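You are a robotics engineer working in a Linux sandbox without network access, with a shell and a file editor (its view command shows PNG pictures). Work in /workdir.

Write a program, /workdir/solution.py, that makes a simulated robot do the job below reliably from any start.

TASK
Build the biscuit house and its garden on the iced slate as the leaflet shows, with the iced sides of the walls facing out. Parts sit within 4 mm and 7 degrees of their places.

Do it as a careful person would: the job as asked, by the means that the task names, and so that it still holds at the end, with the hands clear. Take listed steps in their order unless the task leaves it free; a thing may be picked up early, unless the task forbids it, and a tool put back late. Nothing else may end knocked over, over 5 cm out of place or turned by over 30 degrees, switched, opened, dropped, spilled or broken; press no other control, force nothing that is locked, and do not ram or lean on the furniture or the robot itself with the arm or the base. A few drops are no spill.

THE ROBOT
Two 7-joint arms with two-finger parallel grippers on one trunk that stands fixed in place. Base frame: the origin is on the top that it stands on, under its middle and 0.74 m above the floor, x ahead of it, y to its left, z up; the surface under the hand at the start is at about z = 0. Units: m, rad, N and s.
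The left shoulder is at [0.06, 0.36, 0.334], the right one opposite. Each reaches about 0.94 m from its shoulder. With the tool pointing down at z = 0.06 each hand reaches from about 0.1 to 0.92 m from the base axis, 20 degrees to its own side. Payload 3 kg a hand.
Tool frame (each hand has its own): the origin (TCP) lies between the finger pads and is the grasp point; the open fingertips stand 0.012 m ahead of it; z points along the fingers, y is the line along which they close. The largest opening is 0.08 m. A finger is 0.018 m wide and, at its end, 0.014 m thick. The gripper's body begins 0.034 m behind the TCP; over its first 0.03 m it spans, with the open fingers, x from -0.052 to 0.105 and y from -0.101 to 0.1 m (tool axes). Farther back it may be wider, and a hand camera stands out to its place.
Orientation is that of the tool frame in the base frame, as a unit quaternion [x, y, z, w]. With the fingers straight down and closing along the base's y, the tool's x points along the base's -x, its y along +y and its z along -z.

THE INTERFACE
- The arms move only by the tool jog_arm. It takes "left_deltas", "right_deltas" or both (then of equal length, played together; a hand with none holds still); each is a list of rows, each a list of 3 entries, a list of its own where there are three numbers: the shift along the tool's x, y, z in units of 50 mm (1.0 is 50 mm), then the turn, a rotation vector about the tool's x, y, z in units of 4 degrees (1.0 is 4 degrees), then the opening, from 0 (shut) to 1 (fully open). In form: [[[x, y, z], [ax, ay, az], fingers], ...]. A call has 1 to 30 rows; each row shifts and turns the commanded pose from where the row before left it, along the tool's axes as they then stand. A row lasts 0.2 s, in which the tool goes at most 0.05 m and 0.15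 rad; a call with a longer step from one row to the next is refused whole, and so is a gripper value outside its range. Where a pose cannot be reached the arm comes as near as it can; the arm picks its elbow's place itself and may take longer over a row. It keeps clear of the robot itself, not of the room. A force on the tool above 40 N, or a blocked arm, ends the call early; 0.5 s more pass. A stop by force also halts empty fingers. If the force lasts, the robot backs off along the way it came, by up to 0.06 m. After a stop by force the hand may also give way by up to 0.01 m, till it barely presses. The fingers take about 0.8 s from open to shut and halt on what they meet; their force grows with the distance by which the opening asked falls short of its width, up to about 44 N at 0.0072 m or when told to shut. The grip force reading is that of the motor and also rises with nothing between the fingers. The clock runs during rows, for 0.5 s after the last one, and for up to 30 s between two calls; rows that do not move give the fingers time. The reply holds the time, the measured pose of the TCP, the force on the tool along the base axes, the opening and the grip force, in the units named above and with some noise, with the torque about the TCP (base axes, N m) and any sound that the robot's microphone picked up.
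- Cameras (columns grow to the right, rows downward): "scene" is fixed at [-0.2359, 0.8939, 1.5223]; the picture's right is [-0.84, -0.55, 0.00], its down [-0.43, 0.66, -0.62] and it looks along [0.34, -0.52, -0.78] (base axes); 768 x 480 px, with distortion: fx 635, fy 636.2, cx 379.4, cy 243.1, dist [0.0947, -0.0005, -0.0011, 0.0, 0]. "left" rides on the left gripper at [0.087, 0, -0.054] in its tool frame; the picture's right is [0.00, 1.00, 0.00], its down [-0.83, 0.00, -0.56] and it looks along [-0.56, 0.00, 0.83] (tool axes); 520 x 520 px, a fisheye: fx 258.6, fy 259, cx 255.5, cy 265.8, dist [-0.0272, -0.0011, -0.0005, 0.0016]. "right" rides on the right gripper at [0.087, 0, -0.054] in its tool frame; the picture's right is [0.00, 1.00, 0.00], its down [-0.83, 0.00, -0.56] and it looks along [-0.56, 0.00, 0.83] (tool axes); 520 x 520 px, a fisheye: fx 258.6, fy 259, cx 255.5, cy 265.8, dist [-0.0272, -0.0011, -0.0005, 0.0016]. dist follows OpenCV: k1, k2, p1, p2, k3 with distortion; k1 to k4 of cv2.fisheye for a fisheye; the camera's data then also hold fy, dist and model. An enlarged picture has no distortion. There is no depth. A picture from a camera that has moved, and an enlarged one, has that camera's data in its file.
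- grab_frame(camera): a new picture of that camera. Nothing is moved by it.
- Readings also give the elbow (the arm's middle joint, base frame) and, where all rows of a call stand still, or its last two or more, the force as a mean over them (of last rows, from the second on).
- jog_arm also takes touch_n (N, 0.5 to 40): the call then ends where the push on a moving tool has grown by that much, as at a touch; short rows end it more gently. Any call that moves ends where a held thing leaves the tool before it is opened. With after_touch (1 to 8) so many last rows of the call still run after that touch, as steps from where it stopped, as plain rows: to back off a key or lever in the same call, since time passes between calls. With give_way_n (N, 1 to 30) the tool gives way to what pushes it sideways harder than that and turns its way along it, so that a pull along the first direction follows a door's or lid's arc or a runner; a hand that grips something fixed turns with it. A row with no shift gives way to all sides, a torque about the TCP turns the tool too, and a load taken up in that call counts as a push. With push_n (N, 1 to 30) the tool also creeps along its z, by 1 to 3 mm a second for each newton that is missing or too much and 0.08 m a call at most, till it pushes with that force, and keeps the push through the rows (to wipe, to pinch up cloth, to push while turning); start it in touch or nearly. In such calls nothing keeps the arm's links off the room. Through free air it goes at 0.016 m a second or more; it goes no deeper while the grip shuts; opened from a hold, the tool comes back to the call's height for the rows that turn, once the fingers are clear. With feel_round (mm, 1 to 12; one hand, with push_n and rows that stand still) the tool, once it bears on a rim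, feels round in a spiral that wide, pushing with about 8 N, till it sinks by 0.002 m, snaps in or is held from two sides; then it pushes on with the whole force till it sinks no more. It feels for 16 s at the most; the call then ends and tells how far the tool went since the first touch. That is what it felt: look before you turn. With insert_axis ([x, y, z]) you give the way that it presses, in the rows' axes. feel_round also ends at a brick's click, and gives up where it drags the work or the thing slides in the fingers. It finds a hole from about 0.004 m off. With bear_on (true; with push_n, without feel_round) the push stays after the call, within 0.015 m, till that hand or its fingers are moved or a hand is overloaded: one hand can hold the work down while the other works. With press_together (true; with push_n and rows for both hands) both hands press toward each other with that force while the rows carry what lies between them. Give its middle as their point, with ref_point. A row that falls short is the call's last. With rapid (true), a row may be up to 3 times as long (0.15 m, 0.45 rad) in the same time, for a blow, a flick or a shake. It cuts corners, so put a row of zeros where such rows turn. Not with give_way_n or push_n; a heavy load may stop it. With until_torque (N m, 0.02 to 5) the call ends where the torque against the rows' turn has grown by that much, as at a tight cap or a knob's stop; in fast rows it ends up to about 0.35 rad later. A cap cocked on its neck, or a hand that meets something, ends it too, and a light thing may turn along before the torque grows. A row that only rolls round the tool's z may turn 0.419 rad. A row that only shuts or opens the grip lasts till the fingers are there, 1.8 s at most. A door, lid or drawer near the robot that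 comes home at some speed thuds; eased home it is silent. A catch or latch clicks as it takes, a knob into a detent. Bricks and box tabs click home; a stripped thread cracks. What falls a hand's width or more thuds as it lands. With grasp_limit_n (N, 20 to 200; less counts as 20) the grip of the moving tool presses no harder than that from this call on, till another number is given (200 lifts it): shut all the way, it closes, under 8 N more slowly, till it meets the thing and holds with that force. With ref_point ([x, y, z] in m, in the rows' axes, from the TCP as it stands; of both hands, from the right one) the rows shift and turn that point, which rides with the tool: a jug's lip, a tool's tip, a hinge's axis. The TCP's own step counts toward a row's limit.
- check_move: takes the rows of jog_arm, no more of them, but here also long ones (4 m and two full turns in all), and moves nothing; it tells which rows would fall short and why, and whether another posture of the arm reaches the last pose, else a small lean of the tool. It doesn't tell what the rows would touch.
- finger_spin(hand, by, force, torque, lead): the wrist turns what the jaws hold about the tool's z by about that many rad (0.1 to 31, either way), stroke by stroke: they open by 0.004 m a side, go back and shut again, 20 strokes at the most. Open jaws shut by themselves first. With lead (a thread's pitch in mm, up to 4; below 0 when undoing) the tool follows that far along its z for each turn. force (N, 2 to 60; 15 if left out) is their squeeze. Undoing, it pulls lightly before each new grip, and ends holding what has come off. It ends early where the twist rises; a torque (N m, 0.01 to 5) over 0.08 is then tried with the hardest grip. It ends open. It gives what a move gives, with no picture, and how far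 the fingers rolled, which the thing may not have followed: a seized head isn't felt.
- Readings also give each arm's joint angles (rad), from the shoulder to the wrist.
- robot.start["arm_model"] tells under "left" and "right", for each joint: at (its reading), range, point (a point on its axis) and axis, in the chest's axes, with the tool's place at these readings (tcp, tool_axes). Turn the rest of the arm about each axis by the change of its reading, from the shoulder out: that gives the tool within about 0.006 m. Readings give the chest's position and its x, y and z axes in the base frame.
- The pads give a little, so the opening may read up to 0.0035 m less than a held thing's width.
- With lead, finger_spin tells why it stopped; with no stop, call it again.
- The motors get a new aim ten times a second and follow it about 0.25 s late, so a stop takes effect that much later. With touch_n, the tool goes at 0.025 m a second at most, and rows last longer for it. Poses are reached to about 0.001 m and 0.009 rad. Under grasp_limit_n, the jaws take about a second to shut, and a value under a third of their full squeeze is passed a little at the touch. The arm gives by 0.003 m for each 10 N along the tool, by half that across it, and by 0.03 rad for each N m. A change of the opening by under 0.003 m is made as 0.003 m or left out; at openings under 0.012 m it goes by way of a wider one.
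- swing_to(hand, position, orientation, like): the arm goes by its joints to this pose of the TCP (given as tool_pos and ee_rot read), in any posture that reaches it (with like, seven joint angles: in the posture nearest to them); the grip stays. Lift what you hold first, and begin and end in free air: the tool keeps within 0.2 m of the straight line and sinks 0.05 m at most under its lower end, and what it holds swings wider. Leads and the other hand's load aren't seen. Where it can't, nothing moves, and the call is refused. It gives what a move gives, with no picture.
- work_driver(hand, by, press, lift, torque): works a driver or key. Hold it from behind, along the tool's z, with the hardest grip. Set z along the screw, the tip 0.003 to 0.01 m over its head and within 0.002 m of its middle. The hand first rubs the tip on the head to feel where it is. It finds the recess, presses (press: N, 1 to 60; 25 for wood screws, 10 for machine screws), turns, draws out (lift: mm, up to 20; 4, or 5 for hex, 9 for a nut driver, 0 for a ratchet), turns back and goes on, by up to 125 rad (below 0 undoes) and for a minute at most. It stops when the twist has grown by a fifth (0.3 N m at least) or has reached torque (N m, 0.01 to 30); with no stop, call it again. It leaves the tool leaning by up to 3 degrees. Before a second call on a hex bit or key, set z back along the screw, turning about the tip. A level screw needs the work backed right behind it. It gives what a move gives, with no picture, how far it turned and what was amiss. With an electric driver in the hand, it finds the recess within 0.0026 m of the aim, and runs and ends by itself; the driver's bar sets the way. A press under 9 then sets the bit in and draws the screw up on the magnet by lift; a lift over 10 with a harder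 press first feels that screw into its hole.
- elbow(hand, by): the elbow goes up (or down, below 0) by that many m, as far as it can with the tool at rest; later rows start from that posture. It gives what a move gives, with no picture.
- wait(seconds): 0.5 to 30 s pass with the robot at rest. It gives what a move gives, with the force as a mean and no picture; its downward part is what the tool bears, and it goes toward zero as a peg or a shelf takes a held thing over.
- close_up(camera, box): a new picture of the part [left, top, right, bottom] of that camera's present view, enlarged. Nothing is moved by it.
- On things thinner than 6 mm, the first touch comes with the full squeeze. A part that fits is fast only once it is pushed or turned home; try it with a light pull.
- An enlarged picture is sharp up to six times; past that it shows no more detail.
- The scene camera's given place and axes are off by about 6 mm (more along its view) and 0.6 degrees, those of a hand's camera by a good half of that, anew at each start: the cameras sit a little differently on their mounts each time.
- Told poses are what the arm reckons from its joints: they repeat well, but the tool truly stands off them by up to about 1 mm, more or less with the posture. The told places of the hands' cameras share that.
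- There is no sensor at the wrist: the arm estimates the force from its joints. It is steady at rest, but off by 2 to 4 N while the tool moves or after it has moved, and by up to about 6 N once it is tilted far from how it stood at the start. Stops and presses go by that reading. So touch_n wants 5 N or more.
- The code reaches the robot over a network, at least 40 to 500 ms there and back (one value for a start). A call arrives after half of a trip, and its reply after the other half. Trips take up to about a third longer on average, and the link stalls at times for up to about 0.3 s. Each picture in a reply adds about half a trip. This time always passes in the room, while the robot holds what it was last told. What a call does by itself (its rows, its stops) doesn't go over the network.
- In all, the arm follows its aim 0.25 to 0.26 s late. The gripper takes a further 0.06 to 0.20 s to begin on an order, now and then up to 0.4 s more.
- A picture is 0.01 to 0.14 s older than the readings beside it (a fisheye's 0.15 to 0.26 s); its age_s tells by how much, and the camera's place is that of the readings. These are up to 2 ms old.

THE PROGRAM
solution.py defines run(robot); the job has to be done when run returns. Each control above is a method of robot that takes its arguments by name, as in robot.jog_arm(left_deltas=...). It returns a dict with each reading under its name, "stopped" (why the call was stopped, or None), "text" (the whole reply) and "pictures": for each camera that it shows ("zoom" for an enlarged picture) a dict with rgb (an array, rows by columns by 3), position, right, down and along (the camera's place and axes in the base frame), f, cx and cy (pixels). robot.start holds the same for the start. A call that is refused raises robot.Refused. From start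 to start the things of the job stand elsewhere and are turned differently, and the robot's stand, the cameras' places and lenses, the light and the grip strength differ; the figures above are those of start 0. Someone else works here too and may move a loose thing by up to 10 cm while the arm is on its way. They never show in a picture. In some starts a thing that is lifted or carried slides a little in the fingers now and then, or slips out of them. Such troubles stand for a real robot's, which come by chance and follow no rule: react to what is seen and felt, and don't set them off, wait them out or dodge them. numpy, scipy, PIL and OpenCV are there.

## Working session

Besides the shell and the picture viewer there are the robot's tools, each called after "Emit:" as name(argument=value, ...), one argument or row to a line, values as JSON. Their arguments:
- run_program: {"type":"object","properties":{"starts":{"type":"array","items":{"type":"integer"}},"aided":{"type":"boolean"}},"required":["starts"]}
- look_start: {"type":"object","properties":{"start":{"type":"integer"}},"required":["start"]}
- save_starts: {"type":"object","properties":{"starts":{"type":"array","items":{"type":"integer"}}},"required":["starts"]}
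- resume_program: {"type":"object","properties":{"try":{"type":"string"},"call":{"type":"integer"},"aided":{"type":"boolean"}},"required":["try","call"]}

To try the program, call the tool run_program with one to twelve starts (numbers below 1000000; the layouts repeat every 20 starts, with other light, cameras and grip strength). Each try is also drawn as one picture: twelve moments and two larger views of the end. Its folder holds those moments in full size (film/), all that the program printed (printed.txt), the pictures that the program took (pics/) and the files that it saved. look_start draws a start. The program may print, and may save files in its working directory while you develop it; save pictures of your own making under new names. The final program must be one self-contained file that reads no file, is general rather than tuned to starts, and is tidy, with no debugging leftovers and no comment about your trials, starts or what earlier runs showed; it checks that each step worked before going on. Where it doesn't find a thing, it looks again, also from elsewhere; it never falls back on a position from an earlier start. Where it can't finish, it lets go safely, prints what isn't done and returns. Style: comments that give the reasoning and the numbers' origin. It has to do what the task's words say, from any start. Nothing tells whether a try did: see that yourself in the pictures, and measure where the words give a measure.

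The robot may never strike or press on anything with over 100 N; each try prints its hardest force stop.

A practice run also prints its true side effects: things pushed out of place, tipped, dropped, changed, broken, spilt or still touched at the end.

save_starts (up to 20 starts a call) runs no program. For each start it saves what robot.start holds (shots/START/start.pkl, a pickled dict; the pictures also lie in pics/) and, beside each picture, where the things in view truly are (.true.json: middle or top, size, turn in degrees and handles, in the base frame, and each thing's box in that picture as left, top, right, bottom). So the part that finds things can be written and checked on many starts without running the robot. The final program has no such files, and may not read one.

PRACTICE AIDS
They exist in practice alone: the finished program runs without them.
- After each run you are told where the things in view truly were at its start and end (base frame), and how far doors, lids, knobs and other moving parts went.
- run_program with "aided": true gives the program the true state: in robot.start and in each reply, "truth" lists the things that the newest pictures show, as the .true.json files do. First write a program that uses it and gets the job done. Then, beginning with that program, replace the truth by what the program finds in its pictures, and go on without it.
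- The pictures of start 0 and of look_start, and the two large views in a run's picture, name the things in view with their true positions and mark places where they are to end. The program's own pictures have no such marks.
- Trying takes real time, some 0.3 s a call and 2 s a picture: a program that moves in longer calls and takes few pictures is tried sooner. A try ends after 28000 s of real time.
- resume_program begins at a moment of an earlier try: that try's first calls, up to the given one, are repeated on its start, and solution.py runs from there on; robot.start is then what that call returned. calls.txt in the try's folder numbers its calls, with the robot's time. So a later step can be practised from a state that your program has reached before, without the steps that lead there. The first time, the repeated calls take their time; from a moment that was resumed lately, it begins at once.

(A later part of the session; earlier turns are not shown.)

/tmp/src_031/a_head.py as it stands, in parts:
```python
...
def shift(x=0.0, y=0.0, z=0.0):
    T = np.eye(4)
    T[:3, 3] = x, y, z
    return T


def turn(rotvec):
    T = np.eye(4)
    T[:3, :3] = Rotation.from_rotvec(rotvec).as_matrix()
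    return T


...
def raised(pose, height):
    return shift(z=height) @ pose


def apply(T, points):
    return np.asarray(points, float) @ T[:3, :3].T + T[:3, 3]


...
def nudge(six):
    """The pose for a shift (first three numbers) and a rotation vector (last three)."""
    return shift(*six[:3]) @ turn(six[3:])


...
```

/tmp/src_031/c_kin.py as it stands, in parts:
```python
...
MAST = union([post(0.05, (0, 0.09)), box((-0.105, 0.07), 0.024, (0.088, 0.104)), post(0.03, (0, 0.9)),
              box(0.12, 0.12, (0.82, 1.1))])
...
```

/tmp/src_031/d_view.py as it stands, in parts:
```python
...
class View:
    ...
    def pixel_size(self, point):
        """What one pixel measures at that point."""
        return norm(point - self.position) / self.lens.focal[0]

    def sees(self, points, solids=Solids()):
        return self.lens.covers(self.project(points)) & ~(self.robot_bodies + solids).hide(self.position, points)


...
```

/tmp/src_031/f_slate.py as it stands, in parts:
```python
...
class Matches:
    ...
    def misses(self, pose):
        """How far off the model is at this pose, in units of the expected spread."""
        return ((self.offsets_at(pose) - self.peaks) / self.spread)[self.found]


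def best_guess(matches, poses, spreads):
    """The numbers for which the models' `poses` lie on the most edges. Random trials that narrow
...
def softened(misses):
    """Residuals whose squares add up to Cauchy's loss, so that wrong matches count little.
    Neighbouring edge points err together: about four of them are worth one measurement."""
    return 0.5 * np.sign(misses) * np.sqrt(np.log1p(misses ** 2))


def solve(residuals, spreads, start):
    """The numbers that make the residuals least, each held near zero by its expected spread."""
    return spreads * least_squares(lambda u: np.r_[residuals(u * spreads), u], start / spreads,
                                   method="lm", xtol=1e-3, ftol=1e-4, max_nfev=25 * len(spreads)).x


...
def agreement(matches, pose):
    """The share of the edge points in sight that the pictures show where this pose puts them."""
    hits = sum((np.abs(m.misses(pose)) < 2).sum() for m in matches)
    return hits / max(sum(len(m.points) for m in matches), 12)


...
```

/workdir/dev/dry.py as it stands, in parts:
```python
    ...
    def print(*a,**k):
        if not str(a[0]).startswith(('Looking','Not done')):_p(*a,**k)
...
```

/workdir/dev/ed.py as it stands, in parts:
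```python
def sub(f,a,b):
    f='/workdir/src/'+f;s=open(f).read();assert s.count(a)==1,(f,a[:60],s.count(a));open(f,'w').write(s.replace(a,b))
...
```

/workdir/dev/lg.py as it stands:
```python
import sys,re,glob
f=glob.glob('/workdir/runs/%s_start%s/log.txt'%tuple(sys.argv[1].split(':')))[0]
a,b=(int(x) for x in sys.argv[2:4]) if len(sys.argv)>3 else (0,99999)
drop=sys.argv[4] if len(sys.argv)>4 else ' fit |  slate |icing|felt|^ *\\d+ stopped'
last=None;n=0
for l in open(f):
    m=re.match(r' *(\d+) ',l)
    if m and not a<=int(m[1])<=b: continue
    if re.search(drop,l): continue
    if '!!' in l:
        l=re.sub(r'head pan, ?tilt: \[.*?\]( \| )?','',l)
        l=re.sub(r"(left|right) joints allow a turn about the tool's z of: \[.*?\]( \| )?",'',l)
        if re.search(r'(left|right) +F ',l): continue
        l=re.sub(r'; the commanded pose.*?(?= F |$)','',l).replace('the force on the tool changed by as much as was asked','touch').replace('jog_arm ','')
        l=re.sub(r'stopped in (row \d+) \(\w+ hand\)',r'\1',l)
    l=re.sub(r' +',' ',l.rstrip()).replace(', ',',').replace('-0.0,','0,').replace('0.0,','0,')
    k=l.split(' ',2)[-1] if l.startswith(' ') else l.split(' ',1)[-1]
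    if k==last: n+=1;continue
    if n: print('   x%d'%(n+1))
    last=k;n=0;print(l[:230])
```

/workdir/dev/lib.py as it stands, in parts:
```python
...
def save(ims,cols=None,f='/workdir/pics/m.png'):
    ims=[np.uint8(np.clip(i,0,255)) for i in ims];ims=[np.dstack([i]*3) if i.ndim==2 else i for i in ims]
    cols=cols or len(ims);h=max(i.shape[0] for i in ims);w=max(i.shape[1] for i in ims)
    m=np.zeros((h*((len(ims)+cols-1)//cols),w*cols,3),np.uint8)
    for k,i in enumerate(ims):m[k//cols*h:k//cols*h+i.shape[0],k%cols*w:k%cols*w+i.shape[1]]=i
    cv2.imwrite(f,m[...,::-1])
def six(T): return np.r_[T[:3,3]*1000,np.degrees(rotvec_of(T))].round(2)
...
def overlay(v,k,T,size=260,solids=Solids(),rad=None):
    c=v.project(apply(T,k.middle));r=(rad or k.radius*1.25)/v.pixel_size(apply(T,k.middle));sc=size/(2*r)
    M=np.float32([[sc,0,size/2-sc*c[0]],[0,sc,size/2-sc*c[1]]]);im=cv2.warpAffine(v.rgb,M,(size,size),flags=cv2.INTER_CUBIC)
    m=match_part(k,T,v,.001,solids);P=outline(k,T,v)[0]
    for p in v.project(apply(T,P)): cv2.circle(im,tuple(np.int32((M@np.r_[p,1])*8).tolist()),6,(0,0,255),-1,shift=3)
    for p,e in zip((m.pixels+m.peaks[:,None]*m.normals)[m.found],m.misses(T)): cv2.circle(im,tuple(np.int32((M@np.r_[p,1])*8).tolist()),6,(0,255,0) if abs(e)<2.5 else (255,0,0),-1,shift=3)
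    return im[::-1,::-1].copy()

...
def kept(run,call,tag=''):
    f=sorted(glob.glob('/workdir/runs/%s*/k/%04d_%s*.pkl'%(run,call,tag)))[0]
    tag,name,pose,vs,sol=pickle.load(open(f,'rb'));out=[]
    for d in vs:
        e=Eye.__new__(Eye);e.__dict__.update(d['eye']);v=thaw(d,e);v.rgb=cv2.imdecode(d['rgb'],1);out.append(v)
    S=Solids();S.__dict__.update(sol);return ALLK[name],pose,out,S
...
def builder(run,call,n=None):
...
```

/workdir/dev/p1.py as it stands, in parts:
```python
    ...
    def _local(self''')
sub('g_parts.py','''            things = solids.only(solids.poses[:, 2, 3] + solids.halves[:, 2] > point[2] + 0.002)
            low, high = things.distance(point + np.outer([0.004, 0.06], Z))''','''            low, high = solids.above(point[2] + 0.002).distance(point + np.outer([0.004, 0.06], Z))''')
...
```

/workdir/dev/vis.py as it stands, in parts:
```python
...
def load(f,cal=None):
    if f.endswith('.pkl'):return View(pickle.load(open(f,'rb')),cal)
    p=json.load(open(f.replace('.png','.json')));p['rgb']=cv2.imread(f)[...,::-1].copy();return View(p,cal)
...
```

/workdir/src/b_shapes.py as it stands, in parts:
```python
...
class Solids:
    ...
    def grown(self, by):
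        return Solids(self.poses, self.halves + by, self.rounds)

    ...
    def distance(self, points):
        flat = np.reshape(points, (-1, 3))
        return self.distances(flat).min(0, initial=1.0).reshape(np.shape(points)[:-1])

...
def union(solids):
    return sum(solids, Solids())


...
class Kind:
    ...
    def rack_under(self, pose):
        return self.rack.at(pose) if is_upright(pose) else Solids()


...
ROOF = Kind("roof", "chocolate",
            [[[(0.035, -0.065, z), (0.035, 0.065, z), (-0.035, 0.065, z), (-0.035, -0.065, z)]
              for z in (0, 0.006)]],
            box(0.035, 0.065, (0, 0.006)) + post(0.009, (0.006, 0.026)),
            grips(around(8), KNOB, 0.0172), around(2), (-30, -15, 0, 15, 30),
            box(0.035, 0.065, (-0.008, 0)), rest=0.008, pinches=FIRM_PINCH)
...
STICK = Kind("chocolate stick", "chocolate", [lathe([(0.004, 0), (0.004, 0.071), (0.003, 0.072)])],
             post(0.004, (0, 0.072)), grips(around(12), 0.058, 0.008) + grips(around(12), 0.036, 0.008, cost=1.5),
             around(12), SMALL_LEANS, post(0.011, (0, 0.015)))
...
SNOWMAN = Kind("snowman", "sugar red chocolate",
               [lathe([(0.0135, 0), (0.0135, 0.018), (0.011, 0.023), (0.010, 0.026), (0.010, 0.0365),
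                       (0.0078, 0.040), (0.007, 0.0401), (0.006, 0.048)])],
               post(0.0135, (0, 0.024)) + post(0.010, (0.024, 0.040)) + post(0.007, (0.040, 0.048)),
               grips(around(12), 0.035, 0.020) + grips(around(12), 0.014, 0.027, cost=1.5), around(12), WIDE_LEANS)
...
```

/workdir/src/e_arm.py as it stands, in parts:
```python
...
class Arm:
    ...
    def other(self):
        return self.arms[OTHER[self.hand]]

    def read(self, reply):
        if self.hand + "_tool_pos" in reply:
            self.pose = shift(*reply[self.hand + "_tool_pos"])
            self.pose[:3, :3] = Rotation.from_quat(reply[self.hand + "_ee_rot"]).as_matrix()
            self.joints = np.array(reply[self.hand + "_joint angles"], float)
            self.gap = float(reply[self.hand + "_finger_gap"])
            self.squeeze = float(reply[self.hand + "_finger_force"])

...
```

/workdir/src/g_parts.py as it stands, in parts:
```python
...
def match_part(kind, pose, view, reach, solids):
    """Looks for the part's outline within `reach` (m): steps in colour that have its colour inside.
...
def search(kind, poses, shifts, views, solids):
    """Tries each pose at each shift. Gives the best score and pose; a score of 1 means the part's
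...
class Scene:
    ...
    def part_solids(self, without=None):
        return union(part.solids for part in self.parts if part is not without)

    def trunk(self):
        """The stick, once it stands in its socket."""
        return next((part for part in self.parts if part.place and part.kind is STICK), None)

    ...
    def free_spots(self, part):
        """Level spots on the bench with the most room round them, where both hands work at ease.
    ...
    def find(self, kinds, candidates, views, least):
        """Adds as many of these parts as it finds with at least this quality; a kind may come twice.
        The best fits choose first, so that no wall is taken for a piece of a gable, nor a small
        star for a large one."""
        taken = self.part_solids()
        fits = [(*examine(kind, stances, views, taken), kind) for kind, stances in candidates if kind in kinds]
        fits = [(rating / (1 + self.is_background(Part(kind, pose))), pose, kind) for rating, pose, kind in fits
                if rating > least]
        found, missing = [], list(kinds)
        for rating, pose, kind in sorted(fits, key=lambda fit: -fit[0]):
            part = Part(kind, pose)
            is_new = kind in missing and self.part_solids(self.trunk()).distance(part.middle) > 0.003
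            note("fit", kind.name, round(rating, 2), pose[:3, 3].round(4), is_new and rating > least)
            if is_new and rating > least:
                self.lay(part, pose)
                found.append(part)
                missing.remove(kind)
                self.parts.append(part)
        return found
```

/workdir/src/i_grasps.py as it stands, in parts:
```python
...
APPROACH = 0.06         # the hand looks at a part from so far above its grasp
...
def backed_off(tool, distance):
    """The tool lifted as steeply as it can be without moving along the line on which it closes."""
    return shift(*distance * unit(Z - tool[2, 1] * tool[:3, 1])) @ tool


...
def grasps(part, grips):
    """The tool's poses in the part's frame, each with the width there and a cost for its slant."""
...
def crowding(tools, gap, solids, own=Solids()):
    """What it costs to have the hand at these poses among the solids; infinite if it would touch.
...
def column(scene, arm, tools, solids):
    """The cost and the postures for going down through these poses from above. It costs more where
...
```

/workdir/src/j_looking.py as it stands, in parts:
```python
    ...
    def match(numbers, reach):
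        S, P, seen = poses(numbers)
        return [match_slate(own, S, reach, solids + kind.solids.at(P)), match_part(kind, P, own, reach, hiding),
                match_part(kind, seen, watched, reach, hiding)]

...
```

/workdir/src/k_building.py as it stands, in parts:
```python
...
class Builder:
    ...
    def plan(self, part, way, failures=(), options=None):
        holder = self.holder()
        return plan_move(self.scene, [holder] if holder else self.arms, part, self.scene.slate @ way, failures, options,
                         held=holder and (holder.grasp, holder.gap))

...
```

View /workdir/pics/m.png

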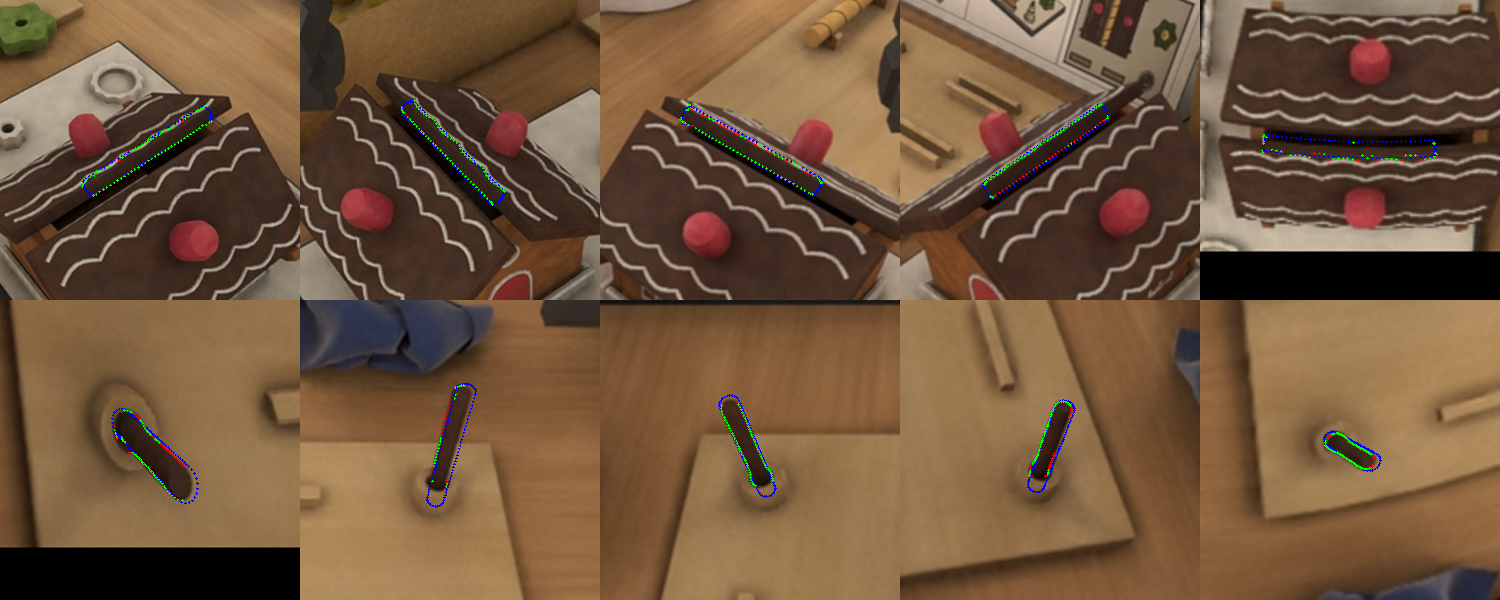

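```bash
cd /workdir; export OMP_NUM_THREADS=1; grep -E '^  61 (fit|calib)' runs/034_start66/log.txt | grep -E 'roof|stick|calib' ; grep calibrated runs/034_start66/log.txt; sed -n '/^class Matches/,/^def best_guess/p' src/f_slate.py; python - <<'E'
import glob,re,collections,numpy as np
R=collections.defaultdict(list)
for f in glob.glob('/workdir/runs/0[23]*/log.txt'):
    first=None
    for l in open(f):
        m=re.match(r' *(\d+) fit (.*?) (\d\.\d+) \[(.*)\] True',l)
        if m:
            first=first or int(m[1])
            if int(m[1])==first and first<100:R[m[2]].append(float(m[3]))
for k,v in R.items():print(k,len(v),np.percentile(v,[0,3,10,50]).round(2))
E
```

```text
  61 calibrated right [0.89 0.81 0.9 ] [ 0.3326  0.0657 -0.    ] -91.46
  61 fit roof 0.36 [ 0.4195 -0.1647  0.019 ] True
  61 fit roof 0.35 [ 0.4197 -0.2597  0.0183] True
  61 fit chocolate stick 0.61 [ 0.4834 -0.1995  0.0207] True
  61 fit chocolate stick 0.3 [ 0.4609 -0.3467  0.0096] False
  61 fit chocolate stick 0.29 [ 0.461  -0.3465  0.0097] False
  31 calibrated left [0.87 0.82 0.93] [ 0.3327  0.0647 -0.0001] -91.55
  61 calibrated right [0.89 0.81 0.9 ] [ 0.3326  0.0657 -0.    ] -91.46
class Matches:
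    """The edge points of a model that one view has in sight, and where it shows them.

    For each point: its place in the model, its pixel and normal at the pose looked at, and the
    strength of the edge at the offsets along that normal, in units of the least that counts.
    The match is the best peak within `reach` pixels, where near ones are preferred.
    """

    def __init__(self, view, pose, points, pixels, normals, offsets, strength, reach):
        self.view, self.points, self.pixels, self.normals = view, points, pixels, normals
        self.offsets, self.strength = offsets, strength
        middle = strength[:, 1:-1]
        is_peak = (middle >= strength[:, :-2]) & (middle > strength[:, 2:]) & (np.abs(offsets[1:-1]) <= reach)
        rated = is_peak * middle * np.exp(-0.5 * (offsets[1:-1] / reach) ** 2)
        rows, best = np.arange(len(rated)), rated.argmax(1)
        a, b, c = (strength[rows, best + i] for i in range(3))
        self.found = rated[rows, best] > 1
        self.peaks = offsets[best + 1] + 0.25 * np.clip((a - c) / np.minimum(a - 2 * b + c, -1e-9), -1, 1)
        size = norm(apply(pose, points) - view.position, axis=1) / view.lens.focal[0]
        # An edge is good to 0.3 px and the models to 0.25 mm; wide searches are trusted less.
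        self.spread = np.sqrt(0.3 ** 2 + (0.00025 / size) ** 2 + (reach / 6) ** 2)

    def offsets_at(self, pose):
        return ((self.view.project(apply(pose, self.points)) - self.pixels) * self.normals).sum(1)

    def misses(self, pose):
        """How far off the model is at this pose, in units of the expected spread."""
        return ((self.offsets_at(pose) - self.peaks) / self.spread)[self.found]


def best_guess(matches, poses, spreads):
large star 78 [0.54 0.56 0.58 0.64]
wall 156 [0.5  0.51 0.54 0.64]
door gable 155 [0.46 0.57 0.59 0.65]
wafer roll 78 [0.48 0.51 0.54 0.58]
small star 78 [0.51 0.56 0.57 0.65]
medium star 78 [0.52 0.53 0.55 0.6 ]
fence 156 [0.41 0.43 0.45 0.51]
tiny star 78 [0.43 0.45 0.49 0.57]
snowman 78 [0.35 0.38 0.4  0.46]
roof 156 [0.35 0.36 0.38 0.46]
chocolate stick 76 [0.37 0.39 0.43 0.54]
meringue tip 78 [0.34 0.35 0.36 0.44]
```

```bash
cd /workdir; export OMP_NUM_THREADS=1; sed -n '/^def best_guess/,/^def slate_edges/p' src/f_slate.py | head -50; cat > /tmp/a.py <<'E'
exec(open('/workdir/dev/lib.py').read())
b,P=builder('034_start66',61)
k,T,vs,S=kept('034_start66',61,'survey')
st=[p for p in b.scene.parts if p.kind is STICK][0];print(st.middle,st.pose[:3,2])
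ims=[]
for pose in (st.pose,shift(.4609,-.3467,.01)):
    m=apply(pose,STICK.middle)
    V=sorted((v for v in vs if v.sees(m[None])[0]), key=lambda v: v.pixel_size(m))[:5]
    for v in V: ims.append(overlay(v,STICK,pose,300,rad=.07))
    sol=STICK.rack_under(pose)
    print([(round(search(STICK,[pose],np.zeros((1,3)),[v],sol)[0],2),round(agreement([match_part(STICK,pose,v,.001,sol)],pose),2)) for v in V])
    while len(ims)%5: ims.append(ims[0]*0)
save(ims,5)
E
python /tmp/a.py
```

```text
def best_guess(matches, poses, spreads):
    """The numbers for which the models' `poses` lie on the most edges. Random trials that narrow
    down, unlike a descent, don't get caught on a neighbouring edge."""
    chance, guess = np.random.default_rng(0), np.zeros(len(spreads))
    slopes = [np.array([m.offsets_at(poses(0.1 * step)[i]) - m.offsets_at(poses(0 * step)[i])
                        for step in np.diag(spreads)]) * 10 for i, m in enumerate(matches)]
    for width, blur in ((1.3, 7), (0.7, 5), (0.35, 3), (0.15, 1)):
        trials = np.r_[[guess], guess + width * chance.normal(size=(1500, len(spreads)))]
        scores = -2 * (trials ** 2).sum(1)
        for m, rates in zip(matches, slopes):
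            votes = maximum_filter1d(np.maximum(m.strength, 0) / (np.abs(m.strength) + 2), blur)
            columns = np.rint(2 * (trials @ rates - m.offsets[0])).astype(int).clip(0, len(m.offsets) - 1)
            scores += votes[np.arange(len(votes)), columns].sum(1)
        guess = trials[scores.argmax()]
    return guess * spreads


def softened(misses):
    """Residuals whose squares add up to Cauchy's loss, so that wrong matches count little.
    Neighbouring edge points err together: about four of them are worth one measurement."""
    return 0.5 * np.sign(misses) * np.sqrt(np.log1p(misses ** 2))


def solve(residuals, spreads, start):
    """The numbers that make the residuals least, each held near zero by its expected spread."""
    return spreads * least_squares(lambda u: np.r_[residuals(u * spreads), u], start / spreads,
                                   method="lm", xtol=1e-3, ftol=1e-4, max_nfev=25 * len(spreads)).x


# ---------------------------------------------------------------- the slate and the cameras' calibration

CELL = 0.003
BENCH = np.stack(np.meshgrid(np.arange(0.05, 0.62, CELL), np.arange(-0.64, 0.66, CELL), [0.0],
                             indexing="ij"), -1)[:, :, 0]      # where the hands can work on the table


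def from_above(view, image, height):
    """An image of the view laid on the bench at this height, and where that holds."""
    pixels = view.project(BENCH + height * Z)
    return sample(image, pixels), view.is_open(pixels)


def within(x, y, half, grow=0.0, middle=(0, 0)):
    return (np.abs(x - middle[0]) < half[0] + grow) & (np.abs(y - middle[1]) < half[1] + grow)


def match_pattern(image, pattern, turns, radius):
    """For each spot of the bench, how well a pattern of weights fits the image, and at which turn."""
    half = int(radius / CELL)
    u, v = np.mgrid[-half:half + 1, -half:half + 1] * CELL
[ 0.4861 -0.1642  0.0208] [-0.0766 -0.9784  0.1922]
[(np.float64(0.16), np.float64(0.18)), (np.float64(0.15), np.float64(0.27)), (np.float64(0.16), np.float64(0.3)), (np.float64(0.06), np.float64(0.23)), (np.float64(0.22), np.float64(0.4))]
[(np.float64(0.53), np.float64(0.72)), (np.float64(0.36), np.float64(0.31)), (np.float64(0.51), np.float64(0.79)), (np.float64(0.47), np.float64(0.53)), (np.float64(0.42), np.float64(0.85))]
```

View /workdir/pics/m.png

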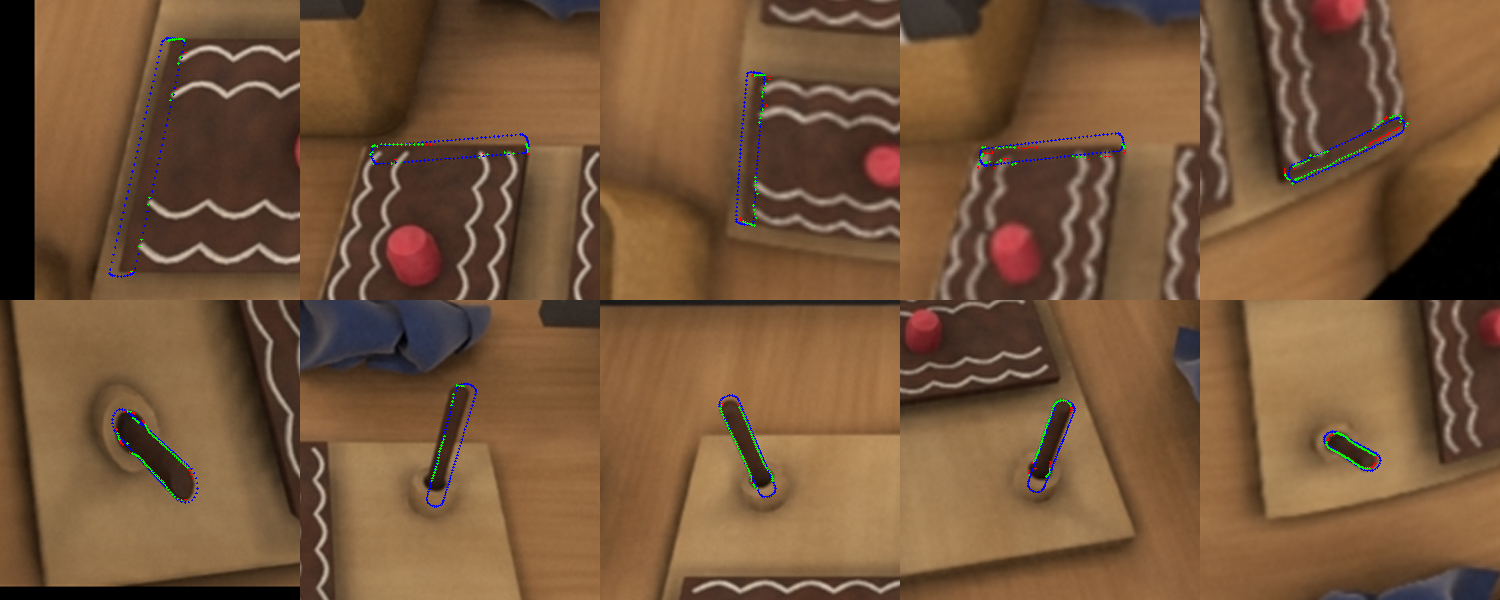

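```bash
cd /workdir; export OMP_NUM_THREADS=1; python - <<'E'
import sys;sys.path.insert(0,'/workdir/dev')
from ed import *
sub('g_parts.py','''            is_new = kind in missing and self.part_solids(self.trunk()).distance(part.middle) > 0.003
''','''            # Any edge of a roof would pass for the stick.
            roofs = union(other.solids for other in self.parts if (kind, other.kind) == (STICK, ROOF)).grown(0.008)
            is_new = kind in missing and (self.part_solids(self.trunk()) + roofs).distance(part.middle) > 0.003
''')
E
cat > /tmp/b.py <<'E'
exec(open('/workdir/dev/lib.py').read())
b,P=builder('034_start61',909);sc=b.scene
part=[p for p in sc.parts if p.kind is SNOWMAN][0];print(six(part.pose))
solids=sc.solids(without=part)+sc.columns;fixed=sc.solids()+MAST
for g,w,c in grasps(part,SNOWMAN.grips):
    taking=[backed_off(part.pose@g,d) for d in (APPROACH,.025,0)]
    cr=crowding(taking[1:],w+.01,solids,part.solids)
    if np.isfinite(cr):
        T=taking[-1];cols=[round(column(sc,a,taking[::2],fixed)[0],1) for a in b.arms]
        put=min(crowding([sc.slate@P[15].way[-1]@turn(a*Z)@g],w+.008,solids) for a in SNOWMAN.turns)
        print(round(math.degrees(math.atan2(-T[1,0],-T[0,0]))),round(math.degrees(math.asin(T[2,0]))),w,round(cr,1),cols,round(put,1),end=' | ')
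E
python /tmp/b.py | sed 's/np.float64//g'; cat src/c_kin.py | sed -n 1,132p
```

```text
[159.68 254.29   0.     0.     0.     4.58]
95 -30 0.02 1.0 [inf, inf] 0.0 | 125 -30 0.02 0.1 [inf, inf] 0.0 | 155 -30 0.02 0.3 [inf, inf] 0.0 | -55 50 0.02 1.0 [(1.6), inf] 0.0 | 95 -30 0.027 2.2 [inf, inf] inf | 
# ---------------------------------------------------------------- the arms' kinematics

# Link vectors with all joints at zero, from robot.start["arm_model"]; the left arm counts its
# joints 1, 3, 5 and 7 the other way round.
UPPER_ARM, FOREARM, WRIST = np.array([[0.0825, 0, 0.316], [-0.0825, 0, 0.384], [-0.088, 0, 0.207]])
SENSE = {"left": np.array([-1, 1, -1, 1, -1, 1, -1.0]), "right": np.ones(7)}
# Spheres round the links: (frame, x, y, z, radius). Frames: 0 base, 1 shoulder, 2 upper arm,
# 3 elbow, 4 forearm (from the wrist), 5 wrist.
LINK_SPHERES = np.array([
    (0, 0, 0, -0.28, 0.085), (0, -0.07, 0, -0.28, 0.08), (0, 0, 0, -0.18, 0.065), (0, 0, 0, -0.09, 0.072),
    (1, 0, 0.07, 0, 0.06), (1, 0, -0.07, 0, 0.06),
    (2, 0, 0, 0.09, 0.07), (2, 0, 0, 0.17, 0.063), (2, 0.02, 0, 0.25, 0.065),
    (3, 0, 0.055, 0, 0.058), (3, 0, -0.055, 0, 0.058),
    (4, 0, 0, -0.29, 0.062), (4, 0, 0, -0.21, 0.062), (4, 0, 0.035, -0.11, 0.06), (4, 0, -0.035, -0.11, 0.06),
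    (4, 0, 0.07, 0, 0.055), (4, 0, -0.07, 0, 0.055),
    (5, 0, 0, 0, 0.056), (5, -0.088, 0, -0.02, 0.052), (5, -0.088, 0, 0.05, 0.048)])
RADII = LINK_SPHERES[:, 4]
TRUNK_LINKS, FOREARM_LINKS, WRIST_LINKS, MOVING_LINKS = slice(0, 9), slice(11, 13), slice(15, 20), slice(4, 20)
# The robot's camera mast between the arms, from pictures: its foot, a plate, its pole and its head.
MAST = union([post(0.05, (0, 0.09)), box((-0.105, 0.07), 0.024, (0.088, 0.104)), post(0.03, (0, 0.9)),
              box(0.12, 0.12, (0.82, 1.1))])


def spin(axis, angles):
    """A rotation matrix about this axis for each angle."""
    cross = np.cross(np.eye(3), axis)
    angles = np.reshape(angles, (-1, 1, 1))
    return np.eye(3) + np.sin(angles) * cross + (1 - np.cos(angles)) * (cross @ cross)


class Kinematics:
    def __init__(self, hand, start):
        model = start["arm_model"][hand]
        self.sense = SENSE[hand]
        self.low, self.high = np.transpose(model["range"])
        self.shoulder = np.add(model["point"][0], start["chest position"])

    def frames(self, joints):
        """For one posture in each row: the links' frames as (turn, origin), then the tool's."""
        q = (np.atleast_2d(joints) * self.sense).T
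        R1 = spin(Z, q[0])
        R3 = R1 @ spin(Y, q[1]) @ spin(Z, q[2])
        R4 = R3 @ spin(Y, q[3])
        R5 = R4 @ spin(Z, q[4])
        R6 = R5 @ spin(Y, q[5])
        elbow = self.shoulder + R3 @ UPPER_ARM
        wrist = elbow + R4 @ FOREARM
        return [(spin(Z, 0 * q[0]), self.shoulder), (R1, self.shoulder), (R3, self.shoulder),
                (R3, elbow), (R5, wrist), (R6, wrist), (R6 @ spin(Z, q[6]), wrist + R6 @ WRIST)]

    def forward(self, joints):
        """Tool poses and the centres of the link spheres, for one posture in each row."""
        *links, (turns, origins) = self.frames(joints)
        tools = np.tile(np.eye(4), (len(turns), 1, 1))
        tools[:, :3, :3], tools[:, :3, 3] = turns, origins
        return tools, np.stack([links[int(s[0])][0] @ s[1:4] + links[int(s[0])][1] for s in LINK_SPHERES], 1)

    def follow(self, starts, poses):
        """The postures every 0.06 m on straight moves through these poses, one row for each start
        that gets through well clear of the joints' stops."""
        chains = starts[:, None]
        for start, end in zip(poses, poses[1:]):
            length, angle = apart(start, end)
            for share in np.linspace(0, 1, int(max(length / 0.06, angle / 0.3)) + 2)[1:]:
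                joints, arrived = self.reach(chains[:, -1], blend(start, end, share))
                chains = np.concatenate([chains, joints[:, None]], 1)[arrived & (self.slack(joints) > 0.07)]
        return chains

    def reach(self, joints, T):
        """Takes these postures to a pose nearby with the least motion of the joints, as the robot's
        own moves do; also tells which of them arrive."""
        for _ in range(5):
            frames = self.frames(joints)
            R, tcp = frames[-1]
            error = np.c_[T[:3, 3] - tcp, np.cross(R, T[:3, :3], axis=-2).sum(2) / 2]
            if (np.abs(error) < 0.001).all():
                break
            # The joints turn about z and y of their frames by turns.
            axes = np.stack([frame[0][:, :, 2 - i % 2] for i, frame in enumerate(frames)], 1) * self.sense[:, None]
            rates = np.dstack([np.cross(axes, np.stack([tcp - frame[1] for frame in frames], 1)), axes])
            step = (rates @ np.linalg.solve(np.swapaxes(rates, 1, 2) @ rates + 1e-5 * np.eye(6), error[..., None]))[..., 0]
            joints = joints + step / np.maximum(1, norm(step, axis=1, keepdims=True) / 0.25)
        return joints, np.abs(error).max(1) < 0.001

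    def postures(self, T, steps=140):
        """All postures that reach T. With joint 7 sampled, the other six follow in closed form:
        the wrist's distance gives joint 4, its direction in the hand 5 and 6, the rest 1 to 3."""
        q7 = np.linspace(self.low[6], self.high[6], steps) * self.sense[6]
        R6 = T[:3, :3] @ spin(Z, -q7)
        wrist = T[:3, 3] - R6 @ WRIST - self.shoulder
        cosine = ((wrist ** 2).sum(1) - UPPER_ARM @ UPPER_ARM - FOREARM @ FOREARM) \
            / (2 * norm(UPPER_ARM) * norm(FOREARM))
        q4 = np.arccos(np.clip(cosine, -1, 1)) + math.atan2(UPPER_ARM[0], UPPER_ARM[2]) \
            - math.atan2(FOREARM[0], FOREARM[2])
        in_forearm = -(UPPER_ARM @ spin(Y, q4) + FOREARM)
        in_hand = -np.einsum("ni,nij->nj", wrist, R6)
        sine = -in_hand[:, 1] / in_forearm[:, 0]
        solvable = (np.abs(cosine) < 1) & (np.abs(sine) < 1)
        first = np.arcsin(np.clip(sine, -1, 1))
        found = []
        for q5 in (first, np.copysign(pi, first) - first):
            q6 = np.arctan2(in_forearm[:, 0] * np.cos(q5), in_forearm[:, 2]) \
                - np.arctan2(in_hand[:, 0], in_hand[:, 2])
            q6 = (q6 + pi / 2) % (2 * pi) - pi / 2
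            R3 = R6 @ spin(Y, -q6) @ spin(Z, -q5) @ spin(Y, -q4)
            for s in (1, -1):
                found.append(np.stack([np.arctan2(s * R3[:, 1, 2], s * R3[:, 0, 2]),
                                       s * np.arccos(np.clip(R3[:, 2, 2], -1, 1)),
                                       np.arctan2(s * R3[:, 2, 1], -s * R3[:, 2, 0]),
                                       q4, q5, q6, q7], 1)[solvable])
        found = np.concatenate(found) * self.sense
        return found[self.slack(found) > 0]

    def slack(self, joints):
        """How far each posture is from the nearest joint stop."""
        return np.minimum(joints - self.low, self.high - joints).min(-1)

    def self_clearance(self, tools, spheres):
        """How far hand and wrist stay from the same arm's column, upper arm and forearm."""
        skin = COARSE_BODY_SKIN @ np.swapaxes(tools[:, :3, :3], 1, 2) + tools[:, None, :3, 3]
        return np.min([gap_between(skin, 0.0, spheres[:, TRUNK_LINKS], RADII[TRUNK_LINKS]),
                       gap_between(skin, 0.0, spheres[:, FOREARM_LINKS], RADII[FOREARM_LINKS]),
                       gap_between(spheres[:, WRIST_LINKS], RADII[WRIST_LINKS, None],
                                   spheres[:, TRUNK_LINKS], RADII[TRUNK_LINKS])], 0)


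def gap_between(a, radii_a, b, radii_b):
    """The least gap between two sets of spheres, for each posture."""
    square = (a ** 2).sum(-1)[..., None] + (b ** 2).sum(-1)[..., None, :] - 2 * a @ np.swapaxes(b, -1, -2)
    return (np.sqrt(np.maximum(square, 0)) - radii_a - radii_b).min((-1, -2))
```

```bash
cd /workdir; export OMP_NUM_THREADS=1; cat > /tmp/b.py <<'E'
exec(open('/workdir/dev/lib.py').read())
b,P=builder('034_start61',909);sc=b.scene
part=[p for p in sc.parts if p.kind is SNOWMAN][0]
solids=sc.solids(without=part)+sc.columns;fixed=sc.solids()+MAST
print(b.plan(part,P[15].way))
for g,w,c in grasps(part,SNOWMAN.grips):
    taking=[backed_off(part.pose@g,d) for d in (APPROACH,.025,0)]
    if np.isfinite(crowding(taking[1:],w+.01,solids,part.solids)) and np.isfinite(column(sc,b.arms[0],taking[::2],fixed)[0]):
        print(c)
        for a in SNOWMAN.turns:
            put=[sc.slate@x@turn(a*Z)@g for x in P[15].way]
            print(round(math.degrees(a)),round(crowding(put,w+.008,solids),1),round(column(sc,b.arms[0],put[::2],fixed)[0],1),end=' | ')
for spot in sc.free_spots(part)[:6]:
    stop=shift(*spot);way=[inv(sc.slate)@raised(stop,h) for h in (.015,.006,.001)];pl=b.plan(part,way);print(np.round(spot,3),pl and pl.cost)
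E
python /tmp/b.py | sed 's/np.float64//g'
```

```text
<__main__.Plan object at 0x7f02be295550>
0.5711576621000781
0 0.0 inf | 30 0.0 inf | 60 inf inf | 90 inf 1.2 | 120 inf 0.8 | 150 inf 2.0 | 180 inf inf | 210 inf inf | 240 inf inf | 270 inf 2.3 | 300 inf 1.0 | 330 0.0 1.0 | [0.41 0.5  0.  ] 3.8508913838988237
[0.33 0.5  0.  ] 3.840335968875383
[0.25 0.5  0.  ] 3.814359075258657
[ 0.27 -0.44  0.01] None
[ 0.25 -0.26  0.01] 4.562201727345188
[ 0.27 -0.34  0.01] 5.276377405275117
```

```bash
cd /workdir; F=' fit |fallen|slate|refused|icing|watcher|pinch|exact|stopped'; python dev/lg.py 034:62 905 1270 "$F" | grep -v 'remeasure [a-bd-z]\|JUDGE [a-bd-z]\|loose' | cut -c1-210 | tail -52; echo; python dev/lg.py 034:60 148 670 "$F" | grep -i 'round window\|TROUBLE' | cut -c1-150 | tail -22
```

```text
 926 grip 0.0483 0.049305 [-0.1 -0.4 -0.8 -0.1 -0.0 0.4]
 931 DROP large star [296.9 -49.8 241.2 115.8 -121.9 2.9]
 931 TROUBLE released
 949 remeasure chocolate stick 0.72 [-0.4 -0.1 -0.9 -2.3 6.2 -0.0]
 949 JUDGE chocolate stick [-0.4 -0.1 -0.9 -2.3 6.2 -0.0] [0.0039 0.1158] False
 981 == FILL chocolate stick clock 2052.9 real 2467
 981 MEND chocolate stick [0.0039 0.1158] None
 981 JUDGE chocolate stick [-0.4 -0.1 -0.9 -2.3 6.2 -0.0] [0.0039 0.1158] True
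 981 == FILL large star clock 2052.9 real 2467
 981 SHOVE large star right 0.92 [ 0.026 -0.015 0. ] [245.0 80.8 71.5 -157.7 65.3 -5.7] 0.08
 984 confirm large star 0.72 1.0 [0.2 0.8 0.5 0.2 1.0 0.1]
1005 remeasure chocolate stick 0.97 [-0.3 -0.0 -0.9 -2.2 6.1 -0.0]
1005 JUDGE chocolate stick [-0.3 -0.0 -0.9 -2.2 6.1 -0.0] [0.0039 0.1125] True
1037 == FILL large star clock 2169.2 real 2583
1037 SHOVE large star right 3.17 [0.071 0.071 0. ] [205.7 -25.3 90.3 142.5 -62.9 8.4] 0.08
1040 confirm large star 0.72 0.91 [-0.0 -0.5 -1.1 -0.4 0.3 -0.1]
1061 remeasure chocolate stick 0.89 [-0.3 -0.1 -0.8 -2.2 6.1 -0.0]
1061 JUDGE chocolate stick [-0.3 -0.1 -0.8 -2.2 6.1 -0.0] [0.0039 0.1137] True
1093 == FILL large star clock 2290.8 real 2701
1093 SHOVE large star left 0.77 [0.029 0.008 0. ] [257.5 42.9 73.9 87.3 151.1 13.2] 0.08
1096 confirm large star 0.76 0.98 [-0.3 0.2 1.3 0.9 1.5 0.6]
1115 remeasure chocolate stick 0.96 [-0.3 -0.3 -0.8 -2.4 6.1 -0.0]
1115 JUDGE chocolate stick [-0.3 -0.3 -0.8 -2.4 6.1 -0.0] [0.0039 0.1146] True
1147 == FILL large star clock 2400.3 real 2808
1147 SHOVE large star right 2.11 [0.039 0.145 0. ] [235.7 12.6 65.4 113.5 -93.7 -8.6] 0.08
1150 confirm large star 0.79 0.95 [0.3 -0.2 0.3 -0.0 0.3 0.1]
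1152 touch [0.3 -0.0 1.1 0.0 0.0 0.0]
1173 remeasure chocolate stick 0.97 [-0.3 -0.2 -0.8 -2.4 6.1 -0.0]
1173 JUDGE chocolate stick [-0.3 -0.2 -0.8 -2.4 6.1 -0.0] [0.0039 0.1146] True
1205 == FILL large star clock 2535.4 real 2952
1205 PLAN large star right 2.6 [-0.9 1.5 16.9 139.3 -80.4 37.3]
1209 confirm large star 0.84 1.0 [0.7 -0.6 1.0 0.3 0.1 0.1]
1215 grip 0.0464 0.049305 [0.3 -0.0 -0.4 -0.1 -0.1 -0.3]
1223 held [(265,0.97),(82,0.98),(89,0.98)] [0.6,-1.7,0.1,0,0,-0.1,1.0,-0.4,-1.1,0.1,-0.1,-0.3,-2.0,-0.3]
1227 held [(182,0.91),(80,1.0),(59,0.97)] [0.3,-1.4,-0.2,0,0,-0.1,-0.6,0.1,0.5,0,-0.2,0.1,-1.2,0.2]
1227 stick 0.03 [ 0.2 0.4 74.2]
1234 held [(172,0.97),(76,0.89),(58,0.03)] [1.1,-2.0,0,0,0,-0.1,0,-0.1,-0.2,0.1,-0.7,-5.0,-1.3,2.0]
1234 held [(171,0.96),(66,1.0),(55,1.0)] [1.1,-1.9,0.1,-0.1,0,-0.1,2.0,-0.1,1.5,-0.4,-14.4,-6.6,-1.5,-0.3]
1234 seated large star [-1.1 1.0 41.7 10.4 10.4 5.5]
1238 held [(164,0.93),(66,1.0),(27,1.0)] [0.4,-1.6,0.2,0,0,-0.2,0,-0.1,0.1,0,-0.5,0.2,-1.4,-0.0]
1238 stick 0.08 [ 0.4 0.6 74.1]
1243 held [(162,0.93),(66,1.0),(27,1.0)] [0.7,-1.9,0.1,0,0,-0.1,-0.3,-0.1,0.2,0,0.1,-0.1,-1.4,-0.1]
1243 seated large star [-0.6 0.5 42.7 -0.3 0.3 0.0]
1247 held [(160,0.89),(68,0.99),(26,1.0)] [-0.4,-1.8,-0.1,-0.1,0,-0.1,0.1,-0.3,0.1,0,-0.5,0.2,-1.5,-0.1]
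1247 stick 0.12 [ 0. 0.1 74.8]
1254 held [(162,0.89),(68,1.0),(27,1.0)] [0.5,-2.2,0.1,0,0,-0.1,-0.1,0,-0.2,0,-0.1,0.1,-1.4,0.1]
1254 seated large star [-0.5 0.2 42.5 0.1 -0.1 -0.0]
1258 held [(160,0.91),(68,1.0),(27,1.0)] [0.4,-1.8,0.1,0,0,-0.1,0.2,0.1,0.1,0,0.1,-0.2,-1.6,-0.0]
1258 stick 0.05 [ 0.2 0.4 74.5]
1265 held [(163,0.94),(65,1.0),(27,1.0)] [0.7,-2.2,0.1,0,0,-0.1,-0.4,0.1,-0.2,0,0.4,-0.1,-1.3,0.0]
1265 seated large star [0.3 0.8 42.8 0.2 -0.0 0.0]
1266 TROUBLE the large star does not go into its place

 330 JUDGE round window gable [-2.2 -0.3 -2.7 0.3 -1.1 -0.5] [0.0041 0.0213] False
 330 == FILL round window gable clock 606.3 real 899
 330 MEND round window gable [0.0041 0.0213] ('left',np.float64(0.17),'[0.6 -0.0 82.9 -179.3 0.0 15.7]')
 334 confirm round window gable 0.79 0.98 [0.4 -0.3 -0.4 -0.3 -0.8 0.0]
 351 seated round window gable [0.3 0.5 -0.9 0.2 -0.1 0.1]
 356 remeasure round window gable 0.85 [5.7 1.3 -6.2 0.4 -2.7 -0.2]
 356 JUDGE round window gable [5.7 1.3 -6.2 0.4 -2.7 -0.2] [0.0073 0.0474] False
 372 remeasure round window gable 0.75 [-0.4 0.8 -2.9 0.1 -1.2 0.1]
 372 JUDGE round window gable [-0.4 0.8 -2.9 0.1 -1.2 0.1] [0.0033 0.0218] False
 372 == FILL round window gable clock 665.5 real 966
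 372 MEND round window gable [0.0033 0.0218] ('left',np.float64(0.18),'[0.6 -0.0 82.9 -179.3 0.0 15.7]')
 376 confirm round window gable 0.76 0.95 [2.0 -0.3 -0.3 -0.3 0.3 -0.2]
 394 seated round window gable [0.4 0.5 -0.1 -0.2 -0.5 -0.2]
 399 remeasure round window gable 0.61 [0.1 0.7 -0.3 0.3 -0.1 0.1]
 399 JUDGE round window gable [0.1 0.7 -0.3 0.3 -0.1 0.1] [0.0005 0.0056] True
 415 remeasure round window gable 0.74 [-0.8 0.7 -3.0 0.1 -1.1 -0.1]
 415 JUDGE round window gable [-0.8 0.7 -3.0 0.1 -1.1 -0.1] [0.0035 0.0195] True
 501 remeasure round window gable 0.72 [-0.7 0.4 -3.2 0.5 -1.2 -1.0]
 501 JUDGE round window gable [-0.7 0.4 -3.2 0.5 -1.2 -1.0] [0.0036 0.0292] True
 597 remeasure round window gable 0.27 [-0.9 0.0 0.1 -0.0 -0.3 -0.3]
 661 == FILL round window gable clock 1128.7 real 1494
 661 TROUBLE no round window gable was found
```

```bash
cd /workdir; export OMP_NUM_THREADS=1; cat > dev/t90.py <<'E'
exec(open('/workdir/dev/lib.py').read())
def strain(run,call,tag):
    k,T,vs,S=kept(run,call,tag)
    sp=np.array([.003,.001,.002,.03,.03,.02,.04,.04,.04])
    def P(u):
        A=np.eye(4);A[0,0]+=u[6];A[2,2]+=u[7];A[0,2]=A[2,0]=u[8]
        return T@shift(*k.middle)@nudge(u[:6])@A@shift(*-k.middle)
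    u=best_guess([match_part(k,T,v,.009,S) for v in vs],lambda u:[P(u)]*len(vs),sp)
    for reach in (.003,.002,.0013,.001):
        M=[match_part(k,P(u),v,reach,S) for v in vs]
        u=solve(lambda u:np.concatenate([softened(m.misses(P(u))) for m in M]),sp,u)
    w,V=np.linalg.eigh([[u[6],u[8]],[u[8],u[7]]])
    print(run,call,k.name,len(vs),round(agreement(M,P(u)),2),'strain %',(100*w).round(1),'dir',round(math.degrees(math.atan(V[1,0]/V[0,0]))))
    return [overlay(v,k,P(u),380,S) for v in vs]
if __name__=='__main__':
  ims=[]
  for run in sys.argv[1:]:
    for name in ('roundwindowgable','doorgable'):
        for f in sorted(glob.glob('/workdir/runs/%s/k/*remeasure*%s.pkl'%(run,name))):
            if len(pickle.load(open(f,'rb'))[3])>2:
                c=int(os.path.basename(f)[:4]);last=c
                if any(int(l.split()[0])<c and 'seated wall' in l for l in open('/workdir/runs/%s/log.txt'%run) if l.split()[0].isdigit()):break
                best=c
        try: ims+=strain(run,best,'remeasure*'+name)[:4]
        except Exception as e:print(e)
  save(ims[:12],4)
E
python dev/t90.py 034_start67 034_start60 034_start62 034_start63 034_start68 034_start61
```

```text
034_start67 319 round window gable 4 0.9 strain % [-6.8  0.5] dir -34
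034_start67 319 door gable 4 0.89 strain % [-1.  -0.7] dir -48
034_start60 415 round window gable 4 0.89 strain % [-5.2 -1. ] dir 35
034_start60 415 door gable 4 0.96 strain % [-0.6 -0.3] dir 42
034_start62 601 round window gable 4 0.99 strain % [-3.6 -1.4] dir -6
034_start62 601 door gable 4 0.99 strain % [-0.1  0.4] dir 15
034_start63 362 round window gable 4 0.97 strain % [0.2 0.4] dir -27
034_start63 362 door gable 4 0.91 strain % [-10.6  -1.7] dir -41
034_start68 421 round window gable 4 0.91 strain % [-1.7 -0.2] dir -81
034_start68 421 door gable 4 0.98 strain % [-4.   0.4] dir 35
034_start61 202 round window gable 4 0.99 strain % [0.6 1.2] dir 0
034_start61 202 door gable 4 0.98 strain % [-0.   0.3] dir 18
```

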